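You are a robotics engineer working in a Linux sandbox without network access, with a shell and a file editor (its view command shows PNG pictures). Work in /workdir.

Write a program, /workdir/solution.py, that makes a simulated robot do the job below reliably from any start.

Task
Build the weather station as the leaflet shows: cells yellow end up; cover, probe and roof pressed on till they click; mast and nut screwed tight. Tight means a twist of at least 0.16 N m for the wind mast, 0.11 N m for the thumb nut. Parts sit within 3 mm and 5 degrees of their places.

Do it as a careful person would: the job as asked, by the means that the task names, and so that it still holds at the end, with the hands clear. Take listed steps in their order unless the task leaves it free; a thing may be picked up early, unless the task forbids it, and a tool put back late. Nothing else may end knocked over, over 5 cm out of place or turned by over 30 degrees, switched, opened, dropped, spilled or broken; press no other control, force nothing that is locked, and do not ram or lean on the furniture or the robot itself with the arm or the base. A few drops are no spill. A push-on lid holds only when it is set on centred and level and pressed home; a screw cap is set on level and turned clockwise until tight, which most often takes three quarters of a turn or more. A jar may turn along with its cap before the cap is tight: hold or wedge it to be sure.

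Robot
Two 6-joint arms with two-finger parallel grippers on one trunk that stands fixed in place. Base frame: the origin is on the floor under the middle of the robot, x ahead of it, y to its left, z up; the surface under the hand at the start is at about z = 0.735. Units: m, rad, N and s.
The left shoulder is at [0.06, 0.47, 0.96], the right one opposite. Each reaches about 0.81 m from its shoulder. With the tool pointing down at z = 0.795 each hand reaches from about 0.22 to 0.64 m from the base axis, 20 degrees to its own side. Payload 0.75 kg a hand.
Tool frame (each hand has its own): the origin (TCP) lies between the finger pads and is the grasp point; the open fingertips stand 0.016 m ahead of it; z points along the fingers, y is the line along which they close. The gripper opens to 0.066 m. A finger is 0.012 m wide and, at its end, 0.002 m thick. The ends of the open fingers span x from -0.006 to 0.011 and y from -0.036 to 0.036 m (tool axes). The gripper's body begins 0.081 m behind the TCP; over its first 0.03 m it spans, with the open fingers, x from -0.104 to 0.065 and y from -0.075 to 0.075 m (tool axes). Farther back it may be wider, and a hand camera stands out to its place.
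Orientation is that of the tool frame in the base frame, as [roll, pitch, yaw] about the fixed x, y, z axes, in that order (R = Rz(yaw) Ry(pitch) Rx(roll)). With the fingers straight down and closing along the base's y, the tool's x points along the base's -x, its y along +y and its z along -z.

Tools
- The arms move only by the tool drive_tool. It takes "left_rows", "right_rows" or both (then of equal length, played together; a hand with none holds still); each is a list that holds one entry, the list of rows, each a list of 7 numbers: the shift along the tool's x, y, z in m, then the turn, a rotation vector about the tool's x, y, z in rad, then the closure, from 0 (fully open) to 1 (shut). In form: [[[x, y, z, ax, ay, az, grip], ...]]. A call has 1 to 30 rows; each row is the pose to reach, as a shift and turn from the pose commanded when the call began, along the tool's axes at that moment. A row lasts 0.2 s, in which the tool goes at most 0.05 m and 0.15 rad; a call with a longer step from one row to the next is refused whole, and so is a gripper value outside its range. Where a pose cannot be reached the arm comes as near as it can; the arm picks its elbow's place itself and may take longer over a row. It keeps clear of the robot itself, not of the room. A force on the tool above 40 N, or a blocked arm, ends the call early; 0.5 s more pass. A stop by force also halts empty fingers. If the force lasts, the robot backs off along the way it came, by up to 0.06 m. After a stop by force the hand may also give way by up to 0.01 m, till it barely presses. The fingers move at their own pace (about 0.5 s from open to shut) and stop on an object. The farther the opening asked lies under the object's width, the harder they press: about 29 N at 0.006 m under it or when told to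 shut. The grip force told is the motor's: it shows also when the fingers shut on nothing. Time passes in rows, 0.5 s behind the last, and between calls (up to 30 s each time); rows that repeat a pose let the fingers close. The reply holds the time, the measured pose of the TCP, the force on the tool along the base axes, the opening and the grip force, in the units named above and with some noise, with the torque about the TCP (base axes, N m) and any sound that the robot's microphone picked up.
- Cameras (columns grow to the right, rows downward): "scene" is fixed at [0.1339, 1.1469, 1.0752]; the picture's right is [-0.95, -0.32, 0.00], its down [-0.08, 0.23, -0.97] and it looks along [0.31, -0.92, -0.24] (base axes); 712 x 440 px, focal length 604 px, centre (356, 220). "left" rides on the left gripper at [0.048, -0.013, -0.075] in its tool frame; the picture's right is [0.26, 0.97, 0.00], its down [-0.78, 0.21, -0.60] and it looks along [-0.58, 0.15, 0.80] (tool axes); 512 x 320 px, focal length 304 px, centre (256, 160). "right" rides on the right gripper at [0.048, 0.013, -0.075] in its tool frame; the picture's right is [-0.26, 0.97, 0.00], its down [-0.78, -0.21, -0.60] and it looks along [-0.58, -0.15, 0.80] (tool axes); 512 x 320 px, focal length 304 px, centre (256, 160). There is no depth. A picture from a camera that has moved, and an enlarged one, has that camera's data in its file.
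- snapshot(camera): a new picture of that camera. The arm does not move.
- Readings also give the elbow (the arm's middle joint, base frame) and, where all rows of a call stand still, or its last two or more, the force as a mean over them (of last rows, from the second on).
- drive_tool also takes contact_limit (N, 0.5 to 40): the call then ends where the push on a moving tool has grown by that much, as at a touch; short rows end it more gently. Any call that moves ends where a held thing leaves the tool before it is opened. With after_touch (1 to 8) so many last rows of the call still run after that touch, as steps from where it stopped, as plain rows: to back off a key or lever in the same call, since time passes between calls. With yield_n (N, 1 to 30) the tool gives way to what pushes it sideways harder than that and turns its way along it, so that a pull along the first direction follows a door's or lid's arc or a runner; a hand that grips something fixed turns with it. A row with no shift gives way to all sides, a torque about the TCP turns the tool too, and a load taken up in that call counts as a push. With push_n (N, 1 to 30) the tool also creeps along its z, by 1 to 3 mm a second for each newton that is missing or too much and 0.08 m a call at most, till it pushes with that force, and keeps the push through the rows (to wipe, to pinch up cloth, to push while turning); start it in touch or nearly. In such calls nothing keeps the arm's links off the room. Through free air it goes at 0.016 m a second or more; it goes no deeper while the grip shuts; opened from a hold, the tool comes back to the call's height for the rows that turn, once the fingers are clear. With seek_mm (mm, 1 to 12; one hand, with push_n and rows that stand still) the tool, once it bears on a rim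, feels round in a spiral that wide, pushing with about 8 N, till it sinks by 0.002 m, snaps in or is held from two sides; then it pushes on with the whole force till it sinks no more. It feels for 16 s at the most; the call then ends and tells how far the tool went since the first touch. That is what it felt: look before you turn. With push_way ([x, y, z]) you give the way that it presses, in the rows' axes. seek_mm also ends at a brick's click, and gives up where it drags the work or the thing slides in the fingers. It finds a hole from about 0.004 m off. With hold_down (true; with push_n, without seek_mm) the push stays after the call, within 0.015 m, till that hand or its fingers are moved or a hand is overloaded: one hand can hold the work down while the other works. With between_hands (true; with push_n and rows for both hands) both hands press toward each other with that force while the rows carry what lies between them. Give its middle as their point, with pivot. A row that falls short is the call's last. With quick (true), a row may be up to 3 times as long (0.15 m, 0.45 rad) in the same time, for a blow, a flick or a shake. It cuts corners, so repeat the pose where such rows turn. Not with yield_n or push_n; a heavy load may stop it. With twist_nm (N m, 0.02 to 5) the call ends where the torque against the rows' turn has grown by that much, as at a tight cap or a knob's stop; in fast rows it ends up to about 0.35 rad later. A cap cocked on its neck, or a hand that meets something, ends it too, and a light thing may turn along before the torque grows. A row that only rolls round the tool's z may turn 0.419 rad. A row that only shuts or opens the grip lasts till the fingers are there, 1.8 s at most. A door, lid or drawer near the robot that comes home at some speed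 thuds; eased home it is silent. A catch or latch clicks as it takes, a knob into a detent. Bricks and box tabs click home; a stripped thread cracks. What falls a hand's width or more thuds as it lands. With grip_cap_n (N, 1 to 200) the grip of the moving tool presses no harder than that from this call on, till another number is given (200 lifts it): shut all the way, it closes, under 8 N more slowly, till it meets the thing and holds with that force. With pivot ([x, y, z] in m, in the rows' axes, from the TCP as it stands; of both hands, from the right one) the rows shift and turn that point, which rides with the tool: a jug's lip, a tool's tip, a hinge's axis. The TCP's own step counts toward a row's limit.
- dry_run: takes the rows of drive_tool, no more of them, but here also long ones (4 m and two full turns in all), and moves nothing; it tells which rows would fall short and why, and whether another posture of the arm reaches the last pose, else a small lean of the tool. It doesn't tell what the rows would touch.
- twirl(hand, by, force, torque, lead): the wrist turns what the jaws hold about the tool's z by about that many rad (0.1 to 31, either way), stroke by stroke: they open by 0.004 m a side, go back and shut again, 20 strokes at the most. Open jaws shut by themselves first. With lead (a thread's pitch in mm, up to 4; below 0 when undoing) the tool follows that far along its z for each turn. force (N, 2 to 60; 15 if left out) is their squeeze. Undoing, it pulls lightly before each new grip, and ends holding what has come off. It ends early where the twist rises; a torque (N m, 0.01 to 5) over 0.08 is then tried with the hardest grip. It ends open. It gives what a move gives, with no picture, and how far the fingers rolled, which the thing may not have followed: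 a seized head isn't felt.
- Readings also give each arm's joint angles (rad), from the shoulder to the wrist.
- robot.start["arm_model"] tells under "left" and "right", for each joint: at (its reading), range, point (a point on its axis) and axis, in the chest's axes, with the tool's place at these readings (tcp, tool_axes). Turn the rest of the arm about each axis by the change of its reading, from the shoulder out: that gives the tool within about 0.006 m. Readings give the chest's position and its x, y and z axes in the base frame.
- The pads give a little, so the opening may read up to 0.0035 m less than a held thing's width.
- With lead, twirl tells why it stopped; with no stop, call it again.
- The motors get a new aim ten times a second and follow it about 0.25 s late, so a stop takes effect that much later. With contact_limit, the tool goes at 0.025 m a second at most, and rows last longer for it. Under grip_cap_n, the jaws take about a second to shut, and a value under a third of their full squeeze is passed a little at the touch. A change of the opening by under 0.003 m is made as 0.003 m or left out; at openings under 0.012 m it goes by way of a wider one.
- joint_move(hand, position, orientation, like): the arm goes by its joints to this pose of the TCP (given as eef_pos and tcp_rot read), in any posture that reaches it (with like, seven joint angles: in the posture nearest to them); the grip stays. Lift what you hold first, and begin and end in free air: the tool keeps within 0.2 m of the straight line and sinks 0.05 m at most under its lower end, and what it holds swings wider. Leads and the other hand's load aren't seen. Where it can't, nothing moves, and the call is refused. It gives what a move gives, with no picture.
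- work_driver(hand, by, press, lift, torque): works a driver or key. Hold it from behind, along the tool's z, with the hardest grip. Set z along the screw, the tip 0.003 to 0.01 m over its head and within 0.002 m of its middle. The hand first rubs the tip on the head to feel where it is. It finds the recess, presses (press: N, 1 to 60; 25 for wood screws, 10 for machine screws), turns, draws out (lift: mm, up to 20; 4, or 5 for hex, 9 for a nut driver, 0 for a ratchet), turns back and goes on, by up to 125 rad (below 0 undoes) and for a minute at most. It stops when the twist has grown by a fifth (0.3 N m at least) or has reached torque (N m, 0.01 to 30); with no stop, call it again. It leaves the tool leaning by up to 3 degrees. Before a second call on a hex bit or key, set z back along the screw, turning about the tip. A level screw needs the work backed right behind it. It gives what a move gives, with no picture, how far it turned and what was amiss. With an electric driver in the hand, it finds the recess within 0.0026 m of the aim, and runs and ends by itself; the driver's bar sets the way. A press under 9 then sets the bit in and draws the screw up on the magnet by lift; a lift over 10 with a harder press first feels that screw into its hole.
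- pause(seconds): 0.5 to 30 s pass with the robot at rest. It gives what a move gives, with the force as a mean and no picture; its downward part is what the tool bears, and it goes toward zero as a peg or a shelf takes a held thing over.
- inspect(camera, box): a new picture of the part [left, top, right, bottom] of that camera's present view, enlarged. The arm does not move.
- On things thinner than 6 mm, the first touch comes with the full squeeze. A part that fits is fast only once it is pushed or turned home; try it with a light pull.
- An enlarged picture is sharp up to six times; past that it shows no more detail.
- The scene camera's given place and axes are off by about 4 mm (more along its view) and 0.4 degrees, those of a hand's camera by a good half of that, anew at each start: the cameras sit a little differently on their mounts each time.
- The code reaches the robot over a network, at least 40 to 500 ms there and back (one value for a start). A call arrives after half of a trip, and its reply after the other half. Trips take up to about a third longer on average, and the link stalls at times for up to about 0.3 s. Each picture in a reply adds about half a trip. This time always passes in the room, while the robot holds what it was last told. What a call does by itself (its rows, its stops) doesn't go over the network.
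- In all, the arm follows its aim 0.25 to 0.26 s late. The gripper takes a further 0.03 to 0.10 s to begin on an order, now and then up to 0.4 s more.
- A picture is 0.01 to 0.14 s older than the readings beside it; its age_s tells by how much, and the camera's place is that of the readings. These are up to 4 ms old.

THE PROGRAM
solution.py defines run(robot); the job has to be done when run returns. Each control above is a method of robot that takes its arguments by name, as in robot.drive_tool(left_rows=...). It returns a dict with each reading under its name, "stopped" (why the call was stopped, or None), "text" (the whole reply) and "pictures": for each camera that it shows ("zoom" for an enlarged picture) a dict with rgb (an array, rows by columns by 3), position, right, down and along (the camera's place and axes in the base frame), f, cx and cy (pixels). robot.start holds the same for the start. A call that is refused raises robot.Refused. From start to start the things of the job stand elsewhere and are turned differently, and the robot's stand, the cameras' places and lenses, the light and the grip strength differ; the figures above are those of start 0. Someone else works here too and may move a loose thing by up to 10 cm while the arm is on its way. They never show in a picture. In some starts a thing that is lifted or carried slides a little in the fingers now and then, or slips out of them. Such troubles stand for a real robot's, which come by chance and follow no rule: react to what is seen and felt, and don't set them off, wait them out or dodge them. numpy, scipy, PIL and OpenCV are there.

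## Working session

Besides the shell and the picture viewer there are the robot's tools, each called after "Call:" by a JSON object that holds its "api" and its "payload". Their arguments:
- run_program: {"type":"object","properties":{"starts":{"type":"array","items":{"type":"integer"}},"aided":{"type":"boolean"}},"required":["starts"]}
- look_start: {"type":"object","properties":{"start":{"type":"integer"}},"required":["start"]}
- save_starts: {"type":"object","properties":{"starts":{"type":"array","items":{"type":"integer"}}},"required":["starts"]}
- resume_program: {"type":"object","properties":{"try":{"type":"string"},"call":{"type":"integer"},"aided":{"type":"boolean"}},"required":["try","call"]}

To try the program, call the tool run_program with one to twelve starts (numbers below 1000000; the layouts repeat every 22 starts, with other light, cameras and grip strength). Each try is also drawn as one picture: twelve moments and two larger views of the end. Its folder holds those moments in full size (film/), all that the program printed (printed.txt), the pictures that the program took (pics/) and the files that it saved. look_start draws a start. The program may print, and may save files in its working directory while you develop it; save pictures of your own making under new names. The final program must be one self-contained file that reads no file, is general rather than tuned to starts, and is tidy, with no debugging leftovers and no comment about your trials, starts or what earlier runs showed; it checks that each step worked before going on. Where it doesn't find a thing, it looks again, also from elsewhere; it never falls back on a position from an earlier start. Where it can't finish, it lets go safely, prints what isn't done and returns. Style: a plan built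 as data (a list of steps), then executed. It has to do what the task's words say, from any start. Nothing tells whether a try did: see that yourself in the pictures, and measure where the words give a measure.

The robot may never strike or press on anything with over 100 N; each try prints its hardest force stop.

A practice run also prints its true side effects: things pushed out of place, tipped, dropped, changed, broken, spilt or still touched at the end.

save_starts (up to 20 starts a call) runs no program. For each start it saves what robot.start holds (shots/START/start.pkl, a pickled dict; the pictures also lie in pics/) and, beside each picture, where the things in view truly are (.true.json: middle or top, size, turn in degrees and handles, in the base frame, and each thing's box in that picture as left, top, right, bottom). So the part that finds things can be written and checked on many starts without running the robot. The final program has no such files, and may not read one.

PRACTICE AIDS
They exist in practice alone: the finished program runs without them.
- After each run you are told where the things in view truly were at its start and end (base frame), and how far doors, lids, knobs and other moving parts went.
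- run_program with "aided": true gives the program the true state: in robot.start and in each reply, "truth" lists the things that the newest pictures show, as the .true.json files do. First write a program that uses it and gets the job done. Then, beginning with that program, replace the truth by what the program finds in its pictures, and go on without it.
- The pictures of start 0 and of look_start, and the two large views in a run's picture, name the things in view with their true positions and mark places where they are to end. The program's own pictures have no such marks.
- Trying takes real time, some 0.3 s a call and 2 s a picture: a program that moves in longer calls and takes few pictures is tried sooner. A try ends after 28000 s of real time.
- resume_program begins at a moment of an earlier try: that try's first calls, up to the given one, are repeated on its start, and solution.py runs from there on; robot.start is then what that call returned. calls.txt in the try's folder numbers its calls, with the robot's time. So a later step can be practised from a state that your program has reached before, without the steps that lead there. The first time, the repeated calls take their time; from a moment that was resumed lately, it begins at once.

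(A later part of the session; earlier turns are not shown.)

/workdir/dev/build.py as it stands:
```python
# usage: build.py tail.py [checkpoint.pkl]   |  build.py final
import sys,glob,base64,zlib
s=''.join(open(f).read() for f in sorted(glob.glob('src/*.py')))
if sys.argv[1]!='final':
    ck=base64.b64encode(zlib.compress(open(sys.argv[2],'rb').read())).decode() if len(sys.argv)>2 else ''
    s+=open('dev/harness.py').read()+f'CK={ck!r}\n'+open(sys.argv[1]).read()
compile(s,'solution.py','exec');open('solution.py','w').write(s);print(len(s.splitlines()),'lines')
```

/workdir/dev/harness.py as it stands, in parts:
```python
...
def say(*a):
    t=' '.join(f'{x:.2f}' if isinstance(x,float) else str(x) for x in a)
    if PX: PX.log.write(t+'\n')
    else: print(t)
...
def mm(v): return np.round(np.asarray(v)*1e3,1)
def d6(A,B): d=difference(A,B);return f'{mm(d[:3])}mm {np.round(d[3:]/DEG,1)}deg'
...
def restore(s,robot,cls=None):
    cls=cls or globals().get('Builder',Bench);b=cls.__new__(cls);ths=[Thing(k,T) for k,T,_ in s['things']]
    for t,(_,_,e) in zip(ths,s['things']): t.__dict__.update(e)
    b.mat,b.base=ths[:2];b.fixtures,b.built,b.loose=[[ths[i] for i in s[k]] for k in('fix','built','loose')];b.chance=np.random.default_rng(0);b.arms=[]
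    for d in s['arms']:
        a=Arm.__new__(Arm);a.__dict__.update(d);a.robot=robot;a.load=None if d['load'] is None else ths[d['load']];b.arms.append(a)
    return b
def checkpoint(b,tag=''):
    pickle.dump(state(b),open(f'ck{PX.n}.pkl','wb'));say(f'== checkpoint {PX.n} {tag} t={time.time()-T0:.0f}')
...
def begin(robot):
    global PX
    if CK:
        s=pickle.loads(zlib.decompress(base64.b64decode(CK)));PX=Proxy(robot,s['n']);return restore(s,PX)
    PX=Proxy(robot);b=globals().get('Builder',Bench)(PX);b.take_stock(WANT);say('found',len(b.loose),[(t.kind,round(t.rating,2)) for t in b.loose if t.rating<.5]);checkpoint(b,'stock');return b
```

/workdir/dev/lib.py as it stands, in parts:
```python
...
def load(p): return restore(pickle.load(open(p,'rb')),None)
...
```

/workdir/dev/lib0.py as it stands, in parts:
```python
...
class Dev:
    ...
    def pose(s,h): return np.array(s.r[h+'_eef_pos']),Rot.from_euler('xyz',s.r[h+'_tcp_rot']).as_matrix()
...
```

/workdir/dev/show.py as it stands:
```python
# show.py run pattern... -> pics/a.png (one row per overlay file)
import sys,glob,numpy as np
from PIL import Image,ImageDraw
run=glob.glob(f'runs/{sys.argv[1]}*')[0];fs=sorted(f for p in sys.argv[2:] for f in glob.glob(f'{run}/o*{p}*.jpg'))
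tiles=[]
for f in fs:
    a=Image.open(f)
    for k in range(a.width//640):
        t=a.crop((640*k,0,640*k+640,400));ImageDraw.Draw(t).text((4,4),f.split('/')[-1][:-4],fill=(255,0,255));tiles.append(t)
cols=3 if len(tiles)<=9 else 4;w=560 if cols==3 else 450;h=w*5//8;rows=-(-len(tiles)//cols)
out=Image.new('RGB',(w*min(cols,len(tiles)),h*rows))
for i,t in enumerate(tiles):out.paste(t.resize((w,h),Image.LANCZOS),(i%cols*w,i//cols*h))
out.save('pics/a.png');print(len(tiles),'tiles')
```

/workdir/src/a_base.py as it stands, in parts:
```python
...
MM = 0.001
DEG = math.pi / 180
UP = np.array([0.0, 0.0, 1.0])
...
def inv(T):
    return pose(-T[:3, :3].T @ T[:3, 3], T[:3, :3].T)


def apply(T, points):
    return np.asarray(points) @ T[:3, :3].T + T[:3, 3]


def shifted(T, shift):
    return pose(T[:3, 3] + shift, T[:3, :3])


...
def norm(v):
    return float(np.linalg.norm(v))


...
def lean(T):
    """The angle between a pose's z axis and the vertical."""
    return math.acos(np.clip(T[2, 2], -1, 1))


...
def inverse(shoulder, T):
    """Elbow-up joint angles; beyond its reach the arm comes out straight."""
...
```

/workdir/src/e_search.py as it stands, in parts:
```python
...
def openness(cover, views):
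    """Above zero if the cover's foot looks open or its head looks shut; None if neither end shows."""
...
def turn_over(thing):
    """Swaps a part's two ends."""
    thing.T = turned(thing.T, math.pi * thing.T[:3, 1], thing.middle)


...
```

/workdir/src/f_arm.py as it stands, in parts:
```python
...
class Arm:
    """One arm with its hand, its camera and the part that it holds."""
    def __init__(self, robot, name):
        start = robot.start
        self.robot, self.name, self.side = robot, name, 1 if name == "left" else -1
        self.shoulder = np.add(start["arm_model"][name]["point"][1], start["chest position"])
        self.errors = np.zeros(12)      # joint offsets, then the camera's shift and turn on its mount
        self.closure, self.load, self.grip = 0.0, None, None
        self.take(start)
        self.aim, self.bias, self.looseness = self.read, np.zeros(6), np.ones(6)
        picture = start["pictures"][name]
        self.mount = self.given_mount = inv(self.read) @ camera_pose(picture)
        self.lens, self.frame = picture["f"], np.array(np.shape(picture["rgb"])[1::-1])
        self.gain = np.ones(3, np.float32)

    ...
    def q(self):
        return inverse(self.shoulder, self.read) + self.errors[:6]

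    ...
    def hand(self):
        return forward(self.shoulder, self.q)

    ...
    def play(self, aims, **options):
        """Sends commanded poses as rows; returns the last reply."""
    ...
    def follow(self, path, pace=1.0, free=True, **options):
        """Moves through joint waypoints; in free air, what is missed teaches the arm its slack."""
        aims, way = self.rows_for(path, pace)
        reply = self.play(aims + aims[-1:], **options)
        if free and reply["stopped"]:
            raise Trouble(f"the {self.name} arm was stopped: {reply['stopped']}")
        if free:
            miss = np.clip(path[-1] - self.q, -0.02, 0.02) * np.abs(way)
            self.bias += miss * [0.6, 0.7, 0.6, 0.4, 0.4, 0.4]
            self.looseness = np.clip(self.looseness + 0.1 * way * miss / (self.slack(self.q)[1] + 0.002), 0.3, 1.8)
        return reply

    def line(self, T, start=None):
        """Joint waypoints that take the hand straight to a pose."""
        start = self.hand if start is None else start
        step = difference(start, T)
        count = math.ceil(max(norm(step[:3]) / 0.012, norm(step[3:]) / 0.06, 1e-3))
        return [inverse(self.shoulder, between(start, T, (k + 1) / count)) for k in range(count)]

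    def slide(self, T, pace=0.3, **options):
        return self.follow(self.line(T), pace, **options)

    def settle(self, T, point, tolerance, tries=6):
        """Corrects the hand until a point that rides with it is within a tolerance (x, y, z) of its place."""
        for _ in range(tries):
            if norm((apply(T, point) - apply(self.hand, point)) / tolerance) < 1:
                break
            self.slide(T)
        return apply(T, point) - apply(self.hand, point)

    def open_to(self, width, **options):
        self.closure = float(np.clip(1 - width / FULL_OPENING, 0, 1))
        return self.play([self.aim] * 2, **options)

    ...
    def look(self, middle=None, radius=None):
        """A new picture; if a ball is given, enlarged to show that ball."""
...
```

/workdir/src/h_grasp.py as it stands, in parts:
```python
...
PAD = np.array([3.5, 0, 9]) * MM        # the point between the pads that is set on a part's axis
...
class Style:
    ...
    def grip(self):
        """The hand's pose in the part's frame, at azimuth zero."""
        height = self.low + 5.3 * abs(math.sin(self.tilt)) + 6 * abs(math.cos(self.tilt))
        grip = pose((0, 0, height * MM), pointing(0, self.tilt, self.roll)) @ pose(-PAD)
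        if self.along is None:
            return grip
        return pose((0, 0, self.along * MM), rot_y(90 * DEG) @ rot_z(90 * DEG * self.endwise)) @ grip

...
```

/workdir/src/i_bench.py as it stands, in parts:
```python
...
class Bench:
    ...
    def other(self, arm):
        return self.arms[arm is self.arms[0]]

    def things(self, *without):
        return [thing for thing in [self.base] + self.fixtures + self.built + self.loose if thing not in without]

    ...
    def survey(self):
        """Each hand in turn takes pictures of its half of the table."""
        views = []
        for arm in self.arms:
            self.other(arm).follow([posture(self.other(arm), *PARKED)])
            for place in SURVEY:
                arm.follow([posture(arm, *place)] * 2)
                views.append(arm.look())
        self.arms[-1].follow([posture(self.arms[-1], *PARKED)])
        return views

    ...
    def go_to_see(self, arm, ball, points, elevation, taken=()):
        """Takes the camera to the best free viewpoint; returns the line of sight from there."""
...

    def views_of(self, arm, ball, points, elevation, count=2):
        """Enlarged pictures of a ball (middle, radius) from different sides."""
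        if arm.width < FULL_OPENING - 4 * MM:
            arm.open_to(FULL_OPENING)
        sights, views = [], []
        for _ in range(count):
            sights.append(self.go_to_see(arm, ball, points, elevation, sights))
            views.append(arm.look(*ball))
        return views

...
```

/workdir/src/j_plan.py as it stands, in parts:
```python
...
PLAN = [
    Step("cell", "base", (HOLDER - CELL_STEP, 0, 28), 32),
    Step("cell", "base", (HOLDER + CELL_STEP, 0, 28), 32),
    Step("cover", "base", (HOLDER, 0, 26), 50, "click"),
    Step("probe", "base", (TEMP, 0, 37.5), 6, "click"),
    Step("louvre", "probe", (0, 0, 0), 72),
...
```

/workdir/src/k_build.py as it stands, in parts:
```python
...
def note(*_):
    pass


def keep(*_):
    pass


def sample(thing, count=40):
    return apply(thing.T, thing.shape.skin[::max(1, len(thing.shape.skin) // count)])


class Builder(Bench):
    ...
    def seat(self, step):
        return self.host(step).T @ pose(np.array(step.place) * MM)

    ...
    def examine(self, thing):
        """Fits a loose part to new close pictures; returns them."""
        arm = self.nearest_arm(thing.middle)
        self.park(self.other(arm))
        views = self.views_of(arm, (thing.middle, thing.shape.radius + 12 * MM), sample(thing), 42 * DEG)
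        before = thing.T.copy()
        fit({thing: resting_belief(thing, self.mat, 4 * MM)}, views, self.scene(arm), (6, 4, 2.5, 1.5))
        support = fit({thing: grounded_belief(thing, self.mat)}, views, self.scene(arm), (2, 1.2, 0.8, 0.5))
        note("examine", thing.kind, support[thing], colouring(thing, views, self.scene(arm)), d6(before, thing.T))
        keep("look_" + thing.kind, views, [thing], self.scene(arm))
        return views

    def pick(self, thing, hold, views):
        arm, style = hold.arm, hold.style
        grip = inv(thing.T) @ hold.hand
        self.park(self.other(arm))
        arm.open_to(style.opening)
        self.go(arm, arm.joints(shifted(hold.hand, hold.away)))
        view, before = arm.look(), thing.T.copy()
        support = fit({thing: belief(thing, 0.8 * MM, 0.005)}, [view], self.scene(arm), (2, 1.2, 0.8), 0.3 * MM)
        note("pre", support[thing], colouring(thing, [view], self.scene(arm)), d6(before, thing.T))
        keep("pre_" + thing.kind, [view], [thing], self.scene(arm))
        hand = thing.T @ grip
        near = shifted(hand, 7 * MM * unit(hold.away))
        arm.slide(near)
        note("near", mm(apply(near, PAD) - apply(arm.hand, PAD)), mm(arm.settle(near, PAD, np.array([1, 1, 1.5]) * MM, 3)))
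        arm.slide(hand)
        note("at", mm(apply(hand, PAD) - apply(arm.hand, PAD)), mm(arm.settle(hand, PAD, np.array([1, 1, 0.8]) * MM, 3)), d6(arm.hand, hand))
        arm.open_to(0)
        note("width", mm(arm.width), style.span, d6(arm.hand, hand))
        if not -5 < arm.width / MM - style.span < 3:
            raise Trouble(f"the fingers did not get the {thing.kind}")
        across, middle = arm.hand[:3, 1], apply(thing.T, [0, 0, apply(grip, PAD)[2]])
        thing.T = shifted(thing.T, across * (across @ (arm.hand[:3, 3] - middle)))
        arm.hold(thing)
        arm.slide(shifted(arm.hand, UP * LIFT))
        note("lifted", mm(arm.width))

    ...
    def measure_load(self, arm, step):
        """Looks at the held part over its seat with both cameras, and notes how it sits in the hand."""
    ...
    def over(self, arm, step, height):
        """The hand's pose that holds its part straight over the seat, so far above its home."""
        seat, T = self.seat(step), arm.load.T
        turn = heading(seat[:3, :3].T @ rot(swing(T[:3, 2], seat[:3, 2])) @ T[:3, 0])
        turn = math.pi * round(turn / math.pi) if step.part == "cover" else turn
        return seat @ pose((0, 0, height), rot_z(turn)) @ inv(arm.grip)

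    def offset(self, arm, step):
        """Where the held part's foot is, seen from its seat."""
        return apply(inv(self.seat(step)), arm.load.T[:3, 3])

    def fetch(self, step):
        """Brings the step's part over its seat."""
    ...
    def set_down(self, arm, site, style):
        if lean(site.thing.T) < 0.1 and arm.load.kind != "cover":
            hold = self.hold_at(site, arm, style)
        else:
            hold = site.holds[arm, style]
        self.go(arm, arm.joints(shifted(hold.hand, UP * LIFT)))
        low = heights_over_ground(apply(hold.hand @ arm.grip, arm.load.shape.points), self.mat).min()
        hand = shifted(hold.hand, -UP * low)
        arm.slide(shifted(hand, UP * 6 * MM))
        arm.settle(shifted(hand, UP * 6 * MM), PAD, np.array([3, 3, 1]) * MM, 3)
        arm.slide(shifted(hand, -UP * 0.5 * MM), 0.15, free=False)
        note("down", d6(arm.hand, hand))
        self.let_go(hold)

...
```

View /workdir/pics/a.png

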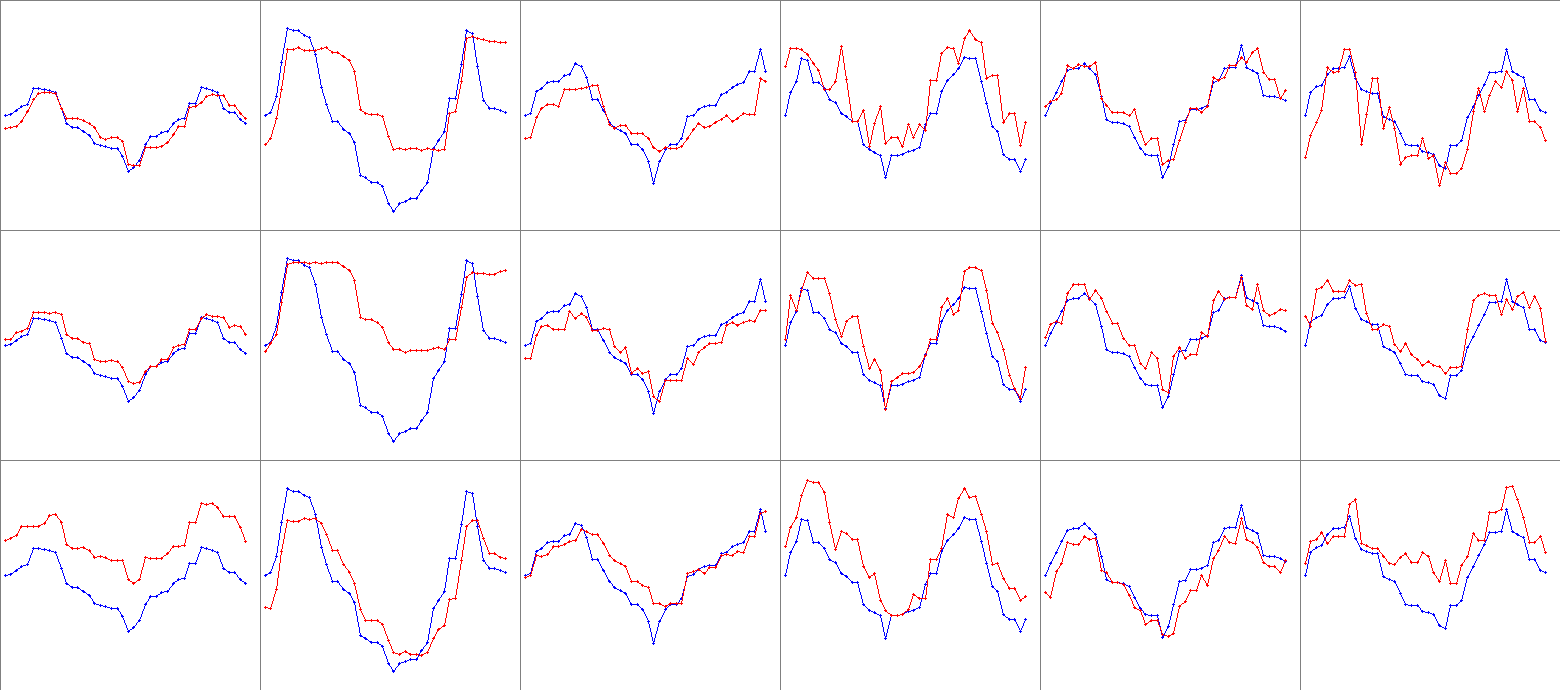

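```bash
cd /workdir && python3 - <<'E'
s=open('src/f_arm.py').read()
a=s.index('    def settle(');b=s.index('    def open_to(')
s=s[:a]+'''    def nudge(self, shift, **options):
        """Shifts the command a little; rather than turn the shoulder back through its backlash, the hand sinks."""
        aim, least = shifted(self.aim, shift), inverse(self.shoulder, self.aim)[1]
        for _ in range(15):
            aim = aim if inverse(self.shoulder, aim)[1] >= least - 1e-4 else shifted(aim, -0.2 * MM * UP)
        return self.play([aim] * 2, **options)

    @property
    def thrust(self):
        """The push that the shoulder's motor exerts downward at the hand, with its friction."""
        lever, turn = self.read[:3, 3] - self.shoulder, self.q[0]
        return (np.cross(lever, self.force) + self.torque) @ [math.sin(turn), -math.cos(turn), 0] / norm(lever[:2])

    def lower(self, point, goal, tolerance, stride=3 * MM, force=6.0):
        """Lowers a point that rides with the hand to the origin of the frame `goal`, keeping it on the z axis.

        Returns whether it got there; it stops where it has to push with more than `force`.
        """
        start = apply(inv(goal) @ self.hand, point)[2]
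        for _ in range(12 + int(2 * start / stride)):
            miss = apply(inv(goal) @ self.hand, point)
            aside = norm(miss[:2]) / tolerance
            note("    low", mm(miss), "push", self.thrust - self.friction)
            if miss[2] < 0.4 * MM and aside < 1 or miss[2] < -1.5 * MM:
                return True
            if self.thrust - self.friction > force:
                return False
            drop = np.clip(miss[2] - (aside > 1) * min(aside, 3) * MM, 0, stride)
            height = self.hand[2, 3]
            self.nudge(goal[:3, :3] @ np.r_[-0.7 * miss[:2] * (aside > 0.5), -drop])
            if height - self.hand[2, 3] > max(0.8 * drop, MM):
                self.friction += 0.5 * np.clip(self.thrust - self.friction, -9, 1.5)
        return True

'''+s[b:]
s=s.replace('''            self.looseness = np.clip(''','''            self.friction = self.thrust if way[1] > 0 else self.friction
            self.looseness = np.clip(''')
s=s.replace("self.closure, self.load, self.grip = 0.0, None, None","self.closure, self.load, self.grip, self.friction = 0.0, None, None, 5.0")
open('src/f_arm.py','w').write(s)
s=open('src/k_build.py').read()
a=s.index('        near = shifted(hand, 7');b=s.index('        arm.open_to(0)')
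s=s[:a]+'''        self.come_down(arm, hand, np.array(PAD), 1 * MM)
        note("at", d6(arm.hand, hand))
'''+s[b:]
s=s.replace('''    def pick(self''','''    def come_down(self, arm, hand, point, tolerance):
        """Brings the hand to a pose, the last of the way straight down."""
        above = shifted(hand, 7 * MM * UP)
        arm.follow(arm.line(shifted(above, 5 * MM * UP)) + [inverse(arm.shoulder, above)], 0.3)
        return arm.lower(point, pose(apply(hand, point)), tolerance)

    def pick(self''')
a=s.index('        arm.slide(shifted(hand, UP * 6');b=s.index('        note("down"')
s=s[:a]+'''        self.come_down(arm, shifted(hand, -MM * UP), PAD, 3 * MM)
'''+s[b:]
s=s.replace('''views = self.views_of(arm, (thing.middle, thing.shape.radius + 12 * MM), sample(thing), 42 * DEG)''','''sights = [np.cross(thing.T[:3, 2], UP)] if thing.kind in ("cover", "tube") and lean(thing.T) > 0.5 else []
        views = self.views_of(arm, (thing.middle, thing.shape.radius + 12 * MM), sample(thing), 42 * DEG, sights)''')
s=s.replace('''        note("examine"''','''        if thing.kind == "cover":
            note("openness", openness(thing, views))
            if (openness(thing, views) or 0) < 0:
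                turn_over(thing)
        note("examine"''')
open('src/k_build.py','w').write(s)
s=open('src/i_bench.py').read()
s=s.replace('''elevation, count=2):''','''elevation, sights=(), count=2):''').replace('''        sights, views = [], []
        for _ in range(count):
            sights.append(self.go_to_see(arm, ball, points, elevation, sights))
''','''        views = []
        for _ in range(count):
            sights = [self.go_to_see(arm, ball, points, elevation, sights)]
''')
open('src/i_bench.py','w').write(s)
s=open('dev/harness.py').read()
s=s.replace("a=Arm.__new__(Arm);","a=Arm.__new__(Arm);a.friction=5.;")
open('dev/harness.py','w').write(s)
E
cat > dev/t_exp.py <<'E'
def enter(b,arm,step):
    foot=arm.grip[:3,3];seat=b.seat(step)
    b.come_down(arm,b.over(arm,step,(step.travel+3)*MM),foot,.5*MM)
    say('aligned',mm(b.offset(arm,step)));checkpoint(b,'aligned')
    r=arm.lower(foot,seat@pose((0,0,(step.travel-4)*MM)),.8*MM,2*MM);say('entered',r,mm(b.offset(arm,step)))
    return r
def run(robot):
    b=begin(robot)
    for step in PLAN[2:3]:
        hold=b.fetch(step);arm=hold.arm;checkpoint(b,'hover')
        b.measure_load(arm,step);say('offset',mm(b.offset(arm,step)));checkpoint(b,'measured')
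        enter(b,arm,step)
        r=arm.lower(arm.grip[:3,3],b.seat(step)@pose((0,0,-.003)),1.2*MM,4*MM);say('down',r,mm(b.offset(arm,step)));checkpoint(b,'down')
        w=b.other(arm);keep('down',[w.look(arm.load.middle,.05),arm.look()],[arm.load,b.base],b.things())
        for k in range(12):
            r=arm.nudge(-1.5*MM*UP);say('  press',mm(b.offset(arm,step)),arm.thrust-arm.friction,arm.force)
            if arm.thrust-arm.friction>28 or r['stopped'] or 'click' in r['text']:break
        say(r['text'],list(r))
        keep('pressed',[w.look(arm.load.middle,.05),arm.look()],[arm.load,b.base],b.things())
        checkpoint(b,'pressed')
E
python3 dev/build.py dev/t_exp.py runs/015_start3/ck180.pkl
```

```text
1869 lines
```

Call:
{"api": "resume_program", "payload": {"try": "015_start3", "call": 180}}

```text
start 3: the program ran to its end; ended at 595 s after 90 calls; force stops 1, the hardest at 40 N; side effects: station cover is still touched; picture: runs/016_start3/film.png
truly, at the start (base frame, m): penlight cell middle [0.518, 0.328, 0.769], turned -157.0 degrees; penlight cell middle [0.474, 0.366, 0.769], turned -62.0 degrees; shield louvre middle [0.447, 0.087, 0.75], turned -163.0 degrees; shield louvre middle [0.418, 0.461, 0.75], turned 91.0 degrees; shield louvre middle [0.601, 0.455, 0.75], turned 52.0 degrees; shield louvre middle [0.446, 0.201, 0.75], turned 16.0 degrees; rain tube middle [0.479, -0.199, 0.779], turned 137.0 degrees; rain funnel middle [0.494, -0.323, 0.76], turned -20.0 degrees; cup rotor middle [0.691, -0.322, 0.759], turned 17.0 degrees; spacer ring middle [0.588, -0.214, 0.748], turned 78.0 degrees; wind vane middle [0.645, -0.126, 0.764], turned -90.0 degrees; cell cover middle [0.692, 0.418, 0.758], turned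 -114.0 degrees; temperature probe middle [0.63, 0.265, 0.786], turned -90.0 degrees; shield roof middle [0.492, 0.474, 0.753], turned -70.0 degrees; wind mast middle [0.54, -0.175, 0.834], turned -90.0 degrees; thumb nut middle [0.509, -0.417, 0.743], turned -78.0 degrees
truly, at the end (base frame, m): shield louvre middle [0.448, 0.087, 0.75], turned -163.0 degrees; shield louvre middle [0.419, 0.461, 0.75], turned 91.0 degrees; shield louvre middle [0.602, 0.455, 0.75], turned 52.0 degrees; shield louvre middle [0.447, 0.201, 0.75], turned 16.0 degrees; rain tube middle [0.48, -0.199, 0.779], turned 137.0 degrees; rain funnel middle [0.495, -0.323, 0.76], turned -20.0 degrees; cup rotor middle [0.691, -0.323, 0.759], turned 17.0 degrees; spacer ring middle [0.589, -0.214, 0.748], turned 77.0 degrees; wind vane middle [0.646, -0.126, 0.764], turned -90.0 degrees; cell cover middle [0.541, 0.084, 0.798], turned 90.0 degrees; temperature probe middle [0.631, 0.265, 0.786], turned -90.0 degrees; shield roof middle [0.493, 0.474, 0.753], turned -70.0 degrees; wind mast middle [0.541, -0.175, 0.834], turned -90.0 degrees; thumb nut middle [0.509, -0.417, 0.743], turned -78.0 degrees; weather station base middle [0.541, 0.049, 0.774], turned -90.0 degrees; cork work board middle [0.541, 0.05, 0.747], turned -90.0 degrees
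```

```bash
cd /workdir && cut -c1-260 runs/016_start3/log.txt; python3 dev/show.py 016 look pre hover down pressed
```

```text
openness 0.26
examine cover (0.8674698795180723, 144) 0.94 [-1.1 -0.2 -1.1]mm [-3.  -0.7 -1.8]deg
hold left -21.00 Style(tilt=-0.3665191429188092, roll=0, span=46.6, low=0, azimuth=90, along=27.5, endwise=False) 0.52 [0.48 0.36 0.76]
pre (0.9552238805970149, 64) 0.96 [ 0.9 -0.4  1.3]mm [-0.   0.1 -0.1]deg
    low [-2.  -3.4  5.5] push 0.00
    low [-0.2 -3.5  3.5] push 1.53
    low [ 0.1 -2.2  3.1] push -1.15
    low [ 0.3 -0.4  1.9] push 0.19
    low [-0.1 -0.4  0.9] push 2.00
    low [-0.1  0.1 -0.1] push 0.48
at [-0.  -0.1  0. ]mm [ 0.3 -0.4  0.4]deg
width 45.80 46.60 [-1.6  0.2 -0.3]mm [ 0.4 -0.1  0.5]deg
lifted 45.80
    low [-1.1 -0.5  7.1] push 0.00
    low [-0.8 -0.6  5.1] push -0.02
    low [-1.1 -0.6  2.9] push 0.76
    low [-0.7 -0.5  2.9] push 6.28
down [ 0.7  0.5 -1.9]mm [ 0.1 -0.1 -0.4]deg
openness -0.09
examine cover (0.7544910179640718, 126) 0.88 [-26.4 -48.8  -2. ]mm [ -0.6   0.3 179.9]deg
hold left 42.00 Style(tilt=0.7330382858376184, roll=0, span=46.6, low=0, azimuth=90, along=27.5, endwise=False) 0.56 direct
pre (0.7884615384615384, 41) 0.77 [-0.4  1.3  0.5]mm [-0.  -0.1  0.1]deg
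    low [0.5 0.1 8.9] push 0.00
    low [0.6 0.  6.3] push 0.15
    low [ 0.7 -0.2  3.2] push 0.15
    low [ 1.  -0.   1.3] push 0.15
    low [ 1.3 -0.2  0.6] push 2.70
    low [ 0.5 -0.4 -0.9] push 1.47
at [-0.4  0.4  0.9]mm [0.  0.5 0.3]deg
width 45.80 46.60 [-0.6  0.3  1. ]mm [0.  0.4 0.2]deg
lifted 45.80
== checkpoint 225 hover t=547
measure (0.5739130434782609, 66) (0.4827586206896552, 28) in hand [-0.6 -0.7 -0. ]mm [0.7 0.1 0.2]deg base [-0.2 -0.1 -0.1]mm [ 0. -0.  0.]deg host [-0.2 -0.1 -0.1]mm [ 0. -0.  0.]deg
offset [ 2.2  0.1 69.6]
== checkpoint 230 measured t=561
    low [1.8 2.1 8.2] push 0.00
    low [1.1 2.8 4.4] push 0.48
    low [0.2 2.8 0.5] push -0.75
    low [-0.2  0.5  0. ] push -1.07
    low [ 0.1 -0.6  0.4] push -1.66
    low [-0.  -0.6  0.1] push -1.28
    low [-0.4 -0.2 -1.2] push -0.38
aligned [ 0.2 -0.4 51.8]
== checkpoint 237 aligned t=570
    low [ 0.2 -0.4  5.8] push -0.38
    low [ 0.1 -0.4  5. ] push -0.07
    low [ 0.1 -0.   3.2] push 0.64
    low [0.2 0.1 1.2] push 0.19
    low [ 0.3 -0.1  0.1] push 0.47
entered True [ 0.3 -0.1 46.1]
    low [ 0.3 -0.1 49.1] push 0.47
    low [ 0.4  0.2 45.1] push -0.13
    low [ 1.2  0.9 43.6] push 1.24
    low [ 1.8  0.5 39.3] push 0.21
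    low [ 0.9 -0.4 35.8] push 0.23
    low [ 0.6 -0.7 30.5] push -0.01
    low [ 0.3 -0.9 26.2] push -0.53
    low [ 0.5 -0.3 23.3] push 0.09
    low [ 0.5 -0.5 17.3] push -0.04
    low [ 1.2 -0.1 14.8] push 1.90
    low [ 1.5 -0.3 12.7] push 2.06
    low [ 1.1 -0.4  8.1] push 1.26
    low [ 0.8 -0.2  5.7] push 2.06
    low [1.4 0.  5.3] push 5.32
    low [1.7 0.2 5.2] push 9.05
down False [1.7 0.2 2.2]
== checkpoint 255 down t=619
  press [1.9 0.4 2.1] 10.10 [-13.7   8.5  18.4]
  press [1.9 0.6 2. ] 11.23 [-13.    6.2  19. ]
  press [2.  0.8 2. ] 11.07 [-10.9   4.5  18.2]
  press [2.3 1.2 1.6] 13.48 [-14.3   7.8  21.9]
  press [2.4 1.4 1.6] 12.57 [-16.2  10.1  21.8]
  press [2.6 1.7 1.5] 14.54 [-14.6   8.6  23.2]
  press [2.7 1.9 1.4] 14.91 [-17.2  10.2  24.4]
  [265] {} None heard: snap
  press [2.3 2.  0.2] 16.01 [-21.2  14.   26.6]
  press [2.3 2.2 0.3] 17.88 [-19.8  11.9  28.2]
  press [2.4 2.3 0.2] 16.64 [-21.9  15.2  28. ]
  [268] {} stopped in row 2 (left hand): the force on the tool passed its limit at 40 N (the readings are from after the stop); the commanded pose is now the measured one stops so far: 1, the hardest at 40 N | stopped in row 2 (left hand): the force on the too
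  press [2.1 2.1 0.6] -1.22 [-2.6  1.9  2.4]
clock: 593.5
left_eef_pos: [0.5273, 0.0926, 0.7993]
left_tcp_rot: [3.056, -0.842, 0.105]
left_ft_force: [-2.6, 1.9, 2.4]
left_torque: [-0.43, -0.19, -0.53]
left_width: 0.0458
left_grip_force: 29.7
left_joint angles: [0.869, 0.819, 0.0, 1.436, -1.222, 0.648, -1.267]
left_elbow: [0.2278, 0.2719, 1.122]
right_eef_pos: [0.4317, -0.0672, 0.9983]
right_tcp_rot: [1.709, -0.841, 2.901]
right_ft_force: [-2.0, -1.4, -0.5]
right_torque: [0.11, 0.04, -0.03]
right_width: 0.066
right_grip_force: 0.0
right_joint angles: [0.538, 0.407, 0.0, 1.871, 1.977, 1.011, 0.051]
right_elbow: [0.209, -0.381, 1.2121]
left joints allow a turn about the tool's z of: [1.745, -4.189]
chest position: [-0.0002, 0.0001, 0.96]
chest axes: [[1.0, -0.0001, 0.0003], [0.0001, 1.0, -0.0001], [-0.0003, 0.0001, 1.0]]
stops so far: 1, the hardest at 40 N
stopped in row 2 (left hand): the force on the tool passed its limit at 40 N (the readings are from after the stop); the commanded pose is now the measured one ['stopped', 'text', 'clock', 'left_eef_pos', 'left_tcp_rot', 'left_ft_force', 'left_torque', 'left_w
== checkpoint 270 pressed t=678
15 tiles
```

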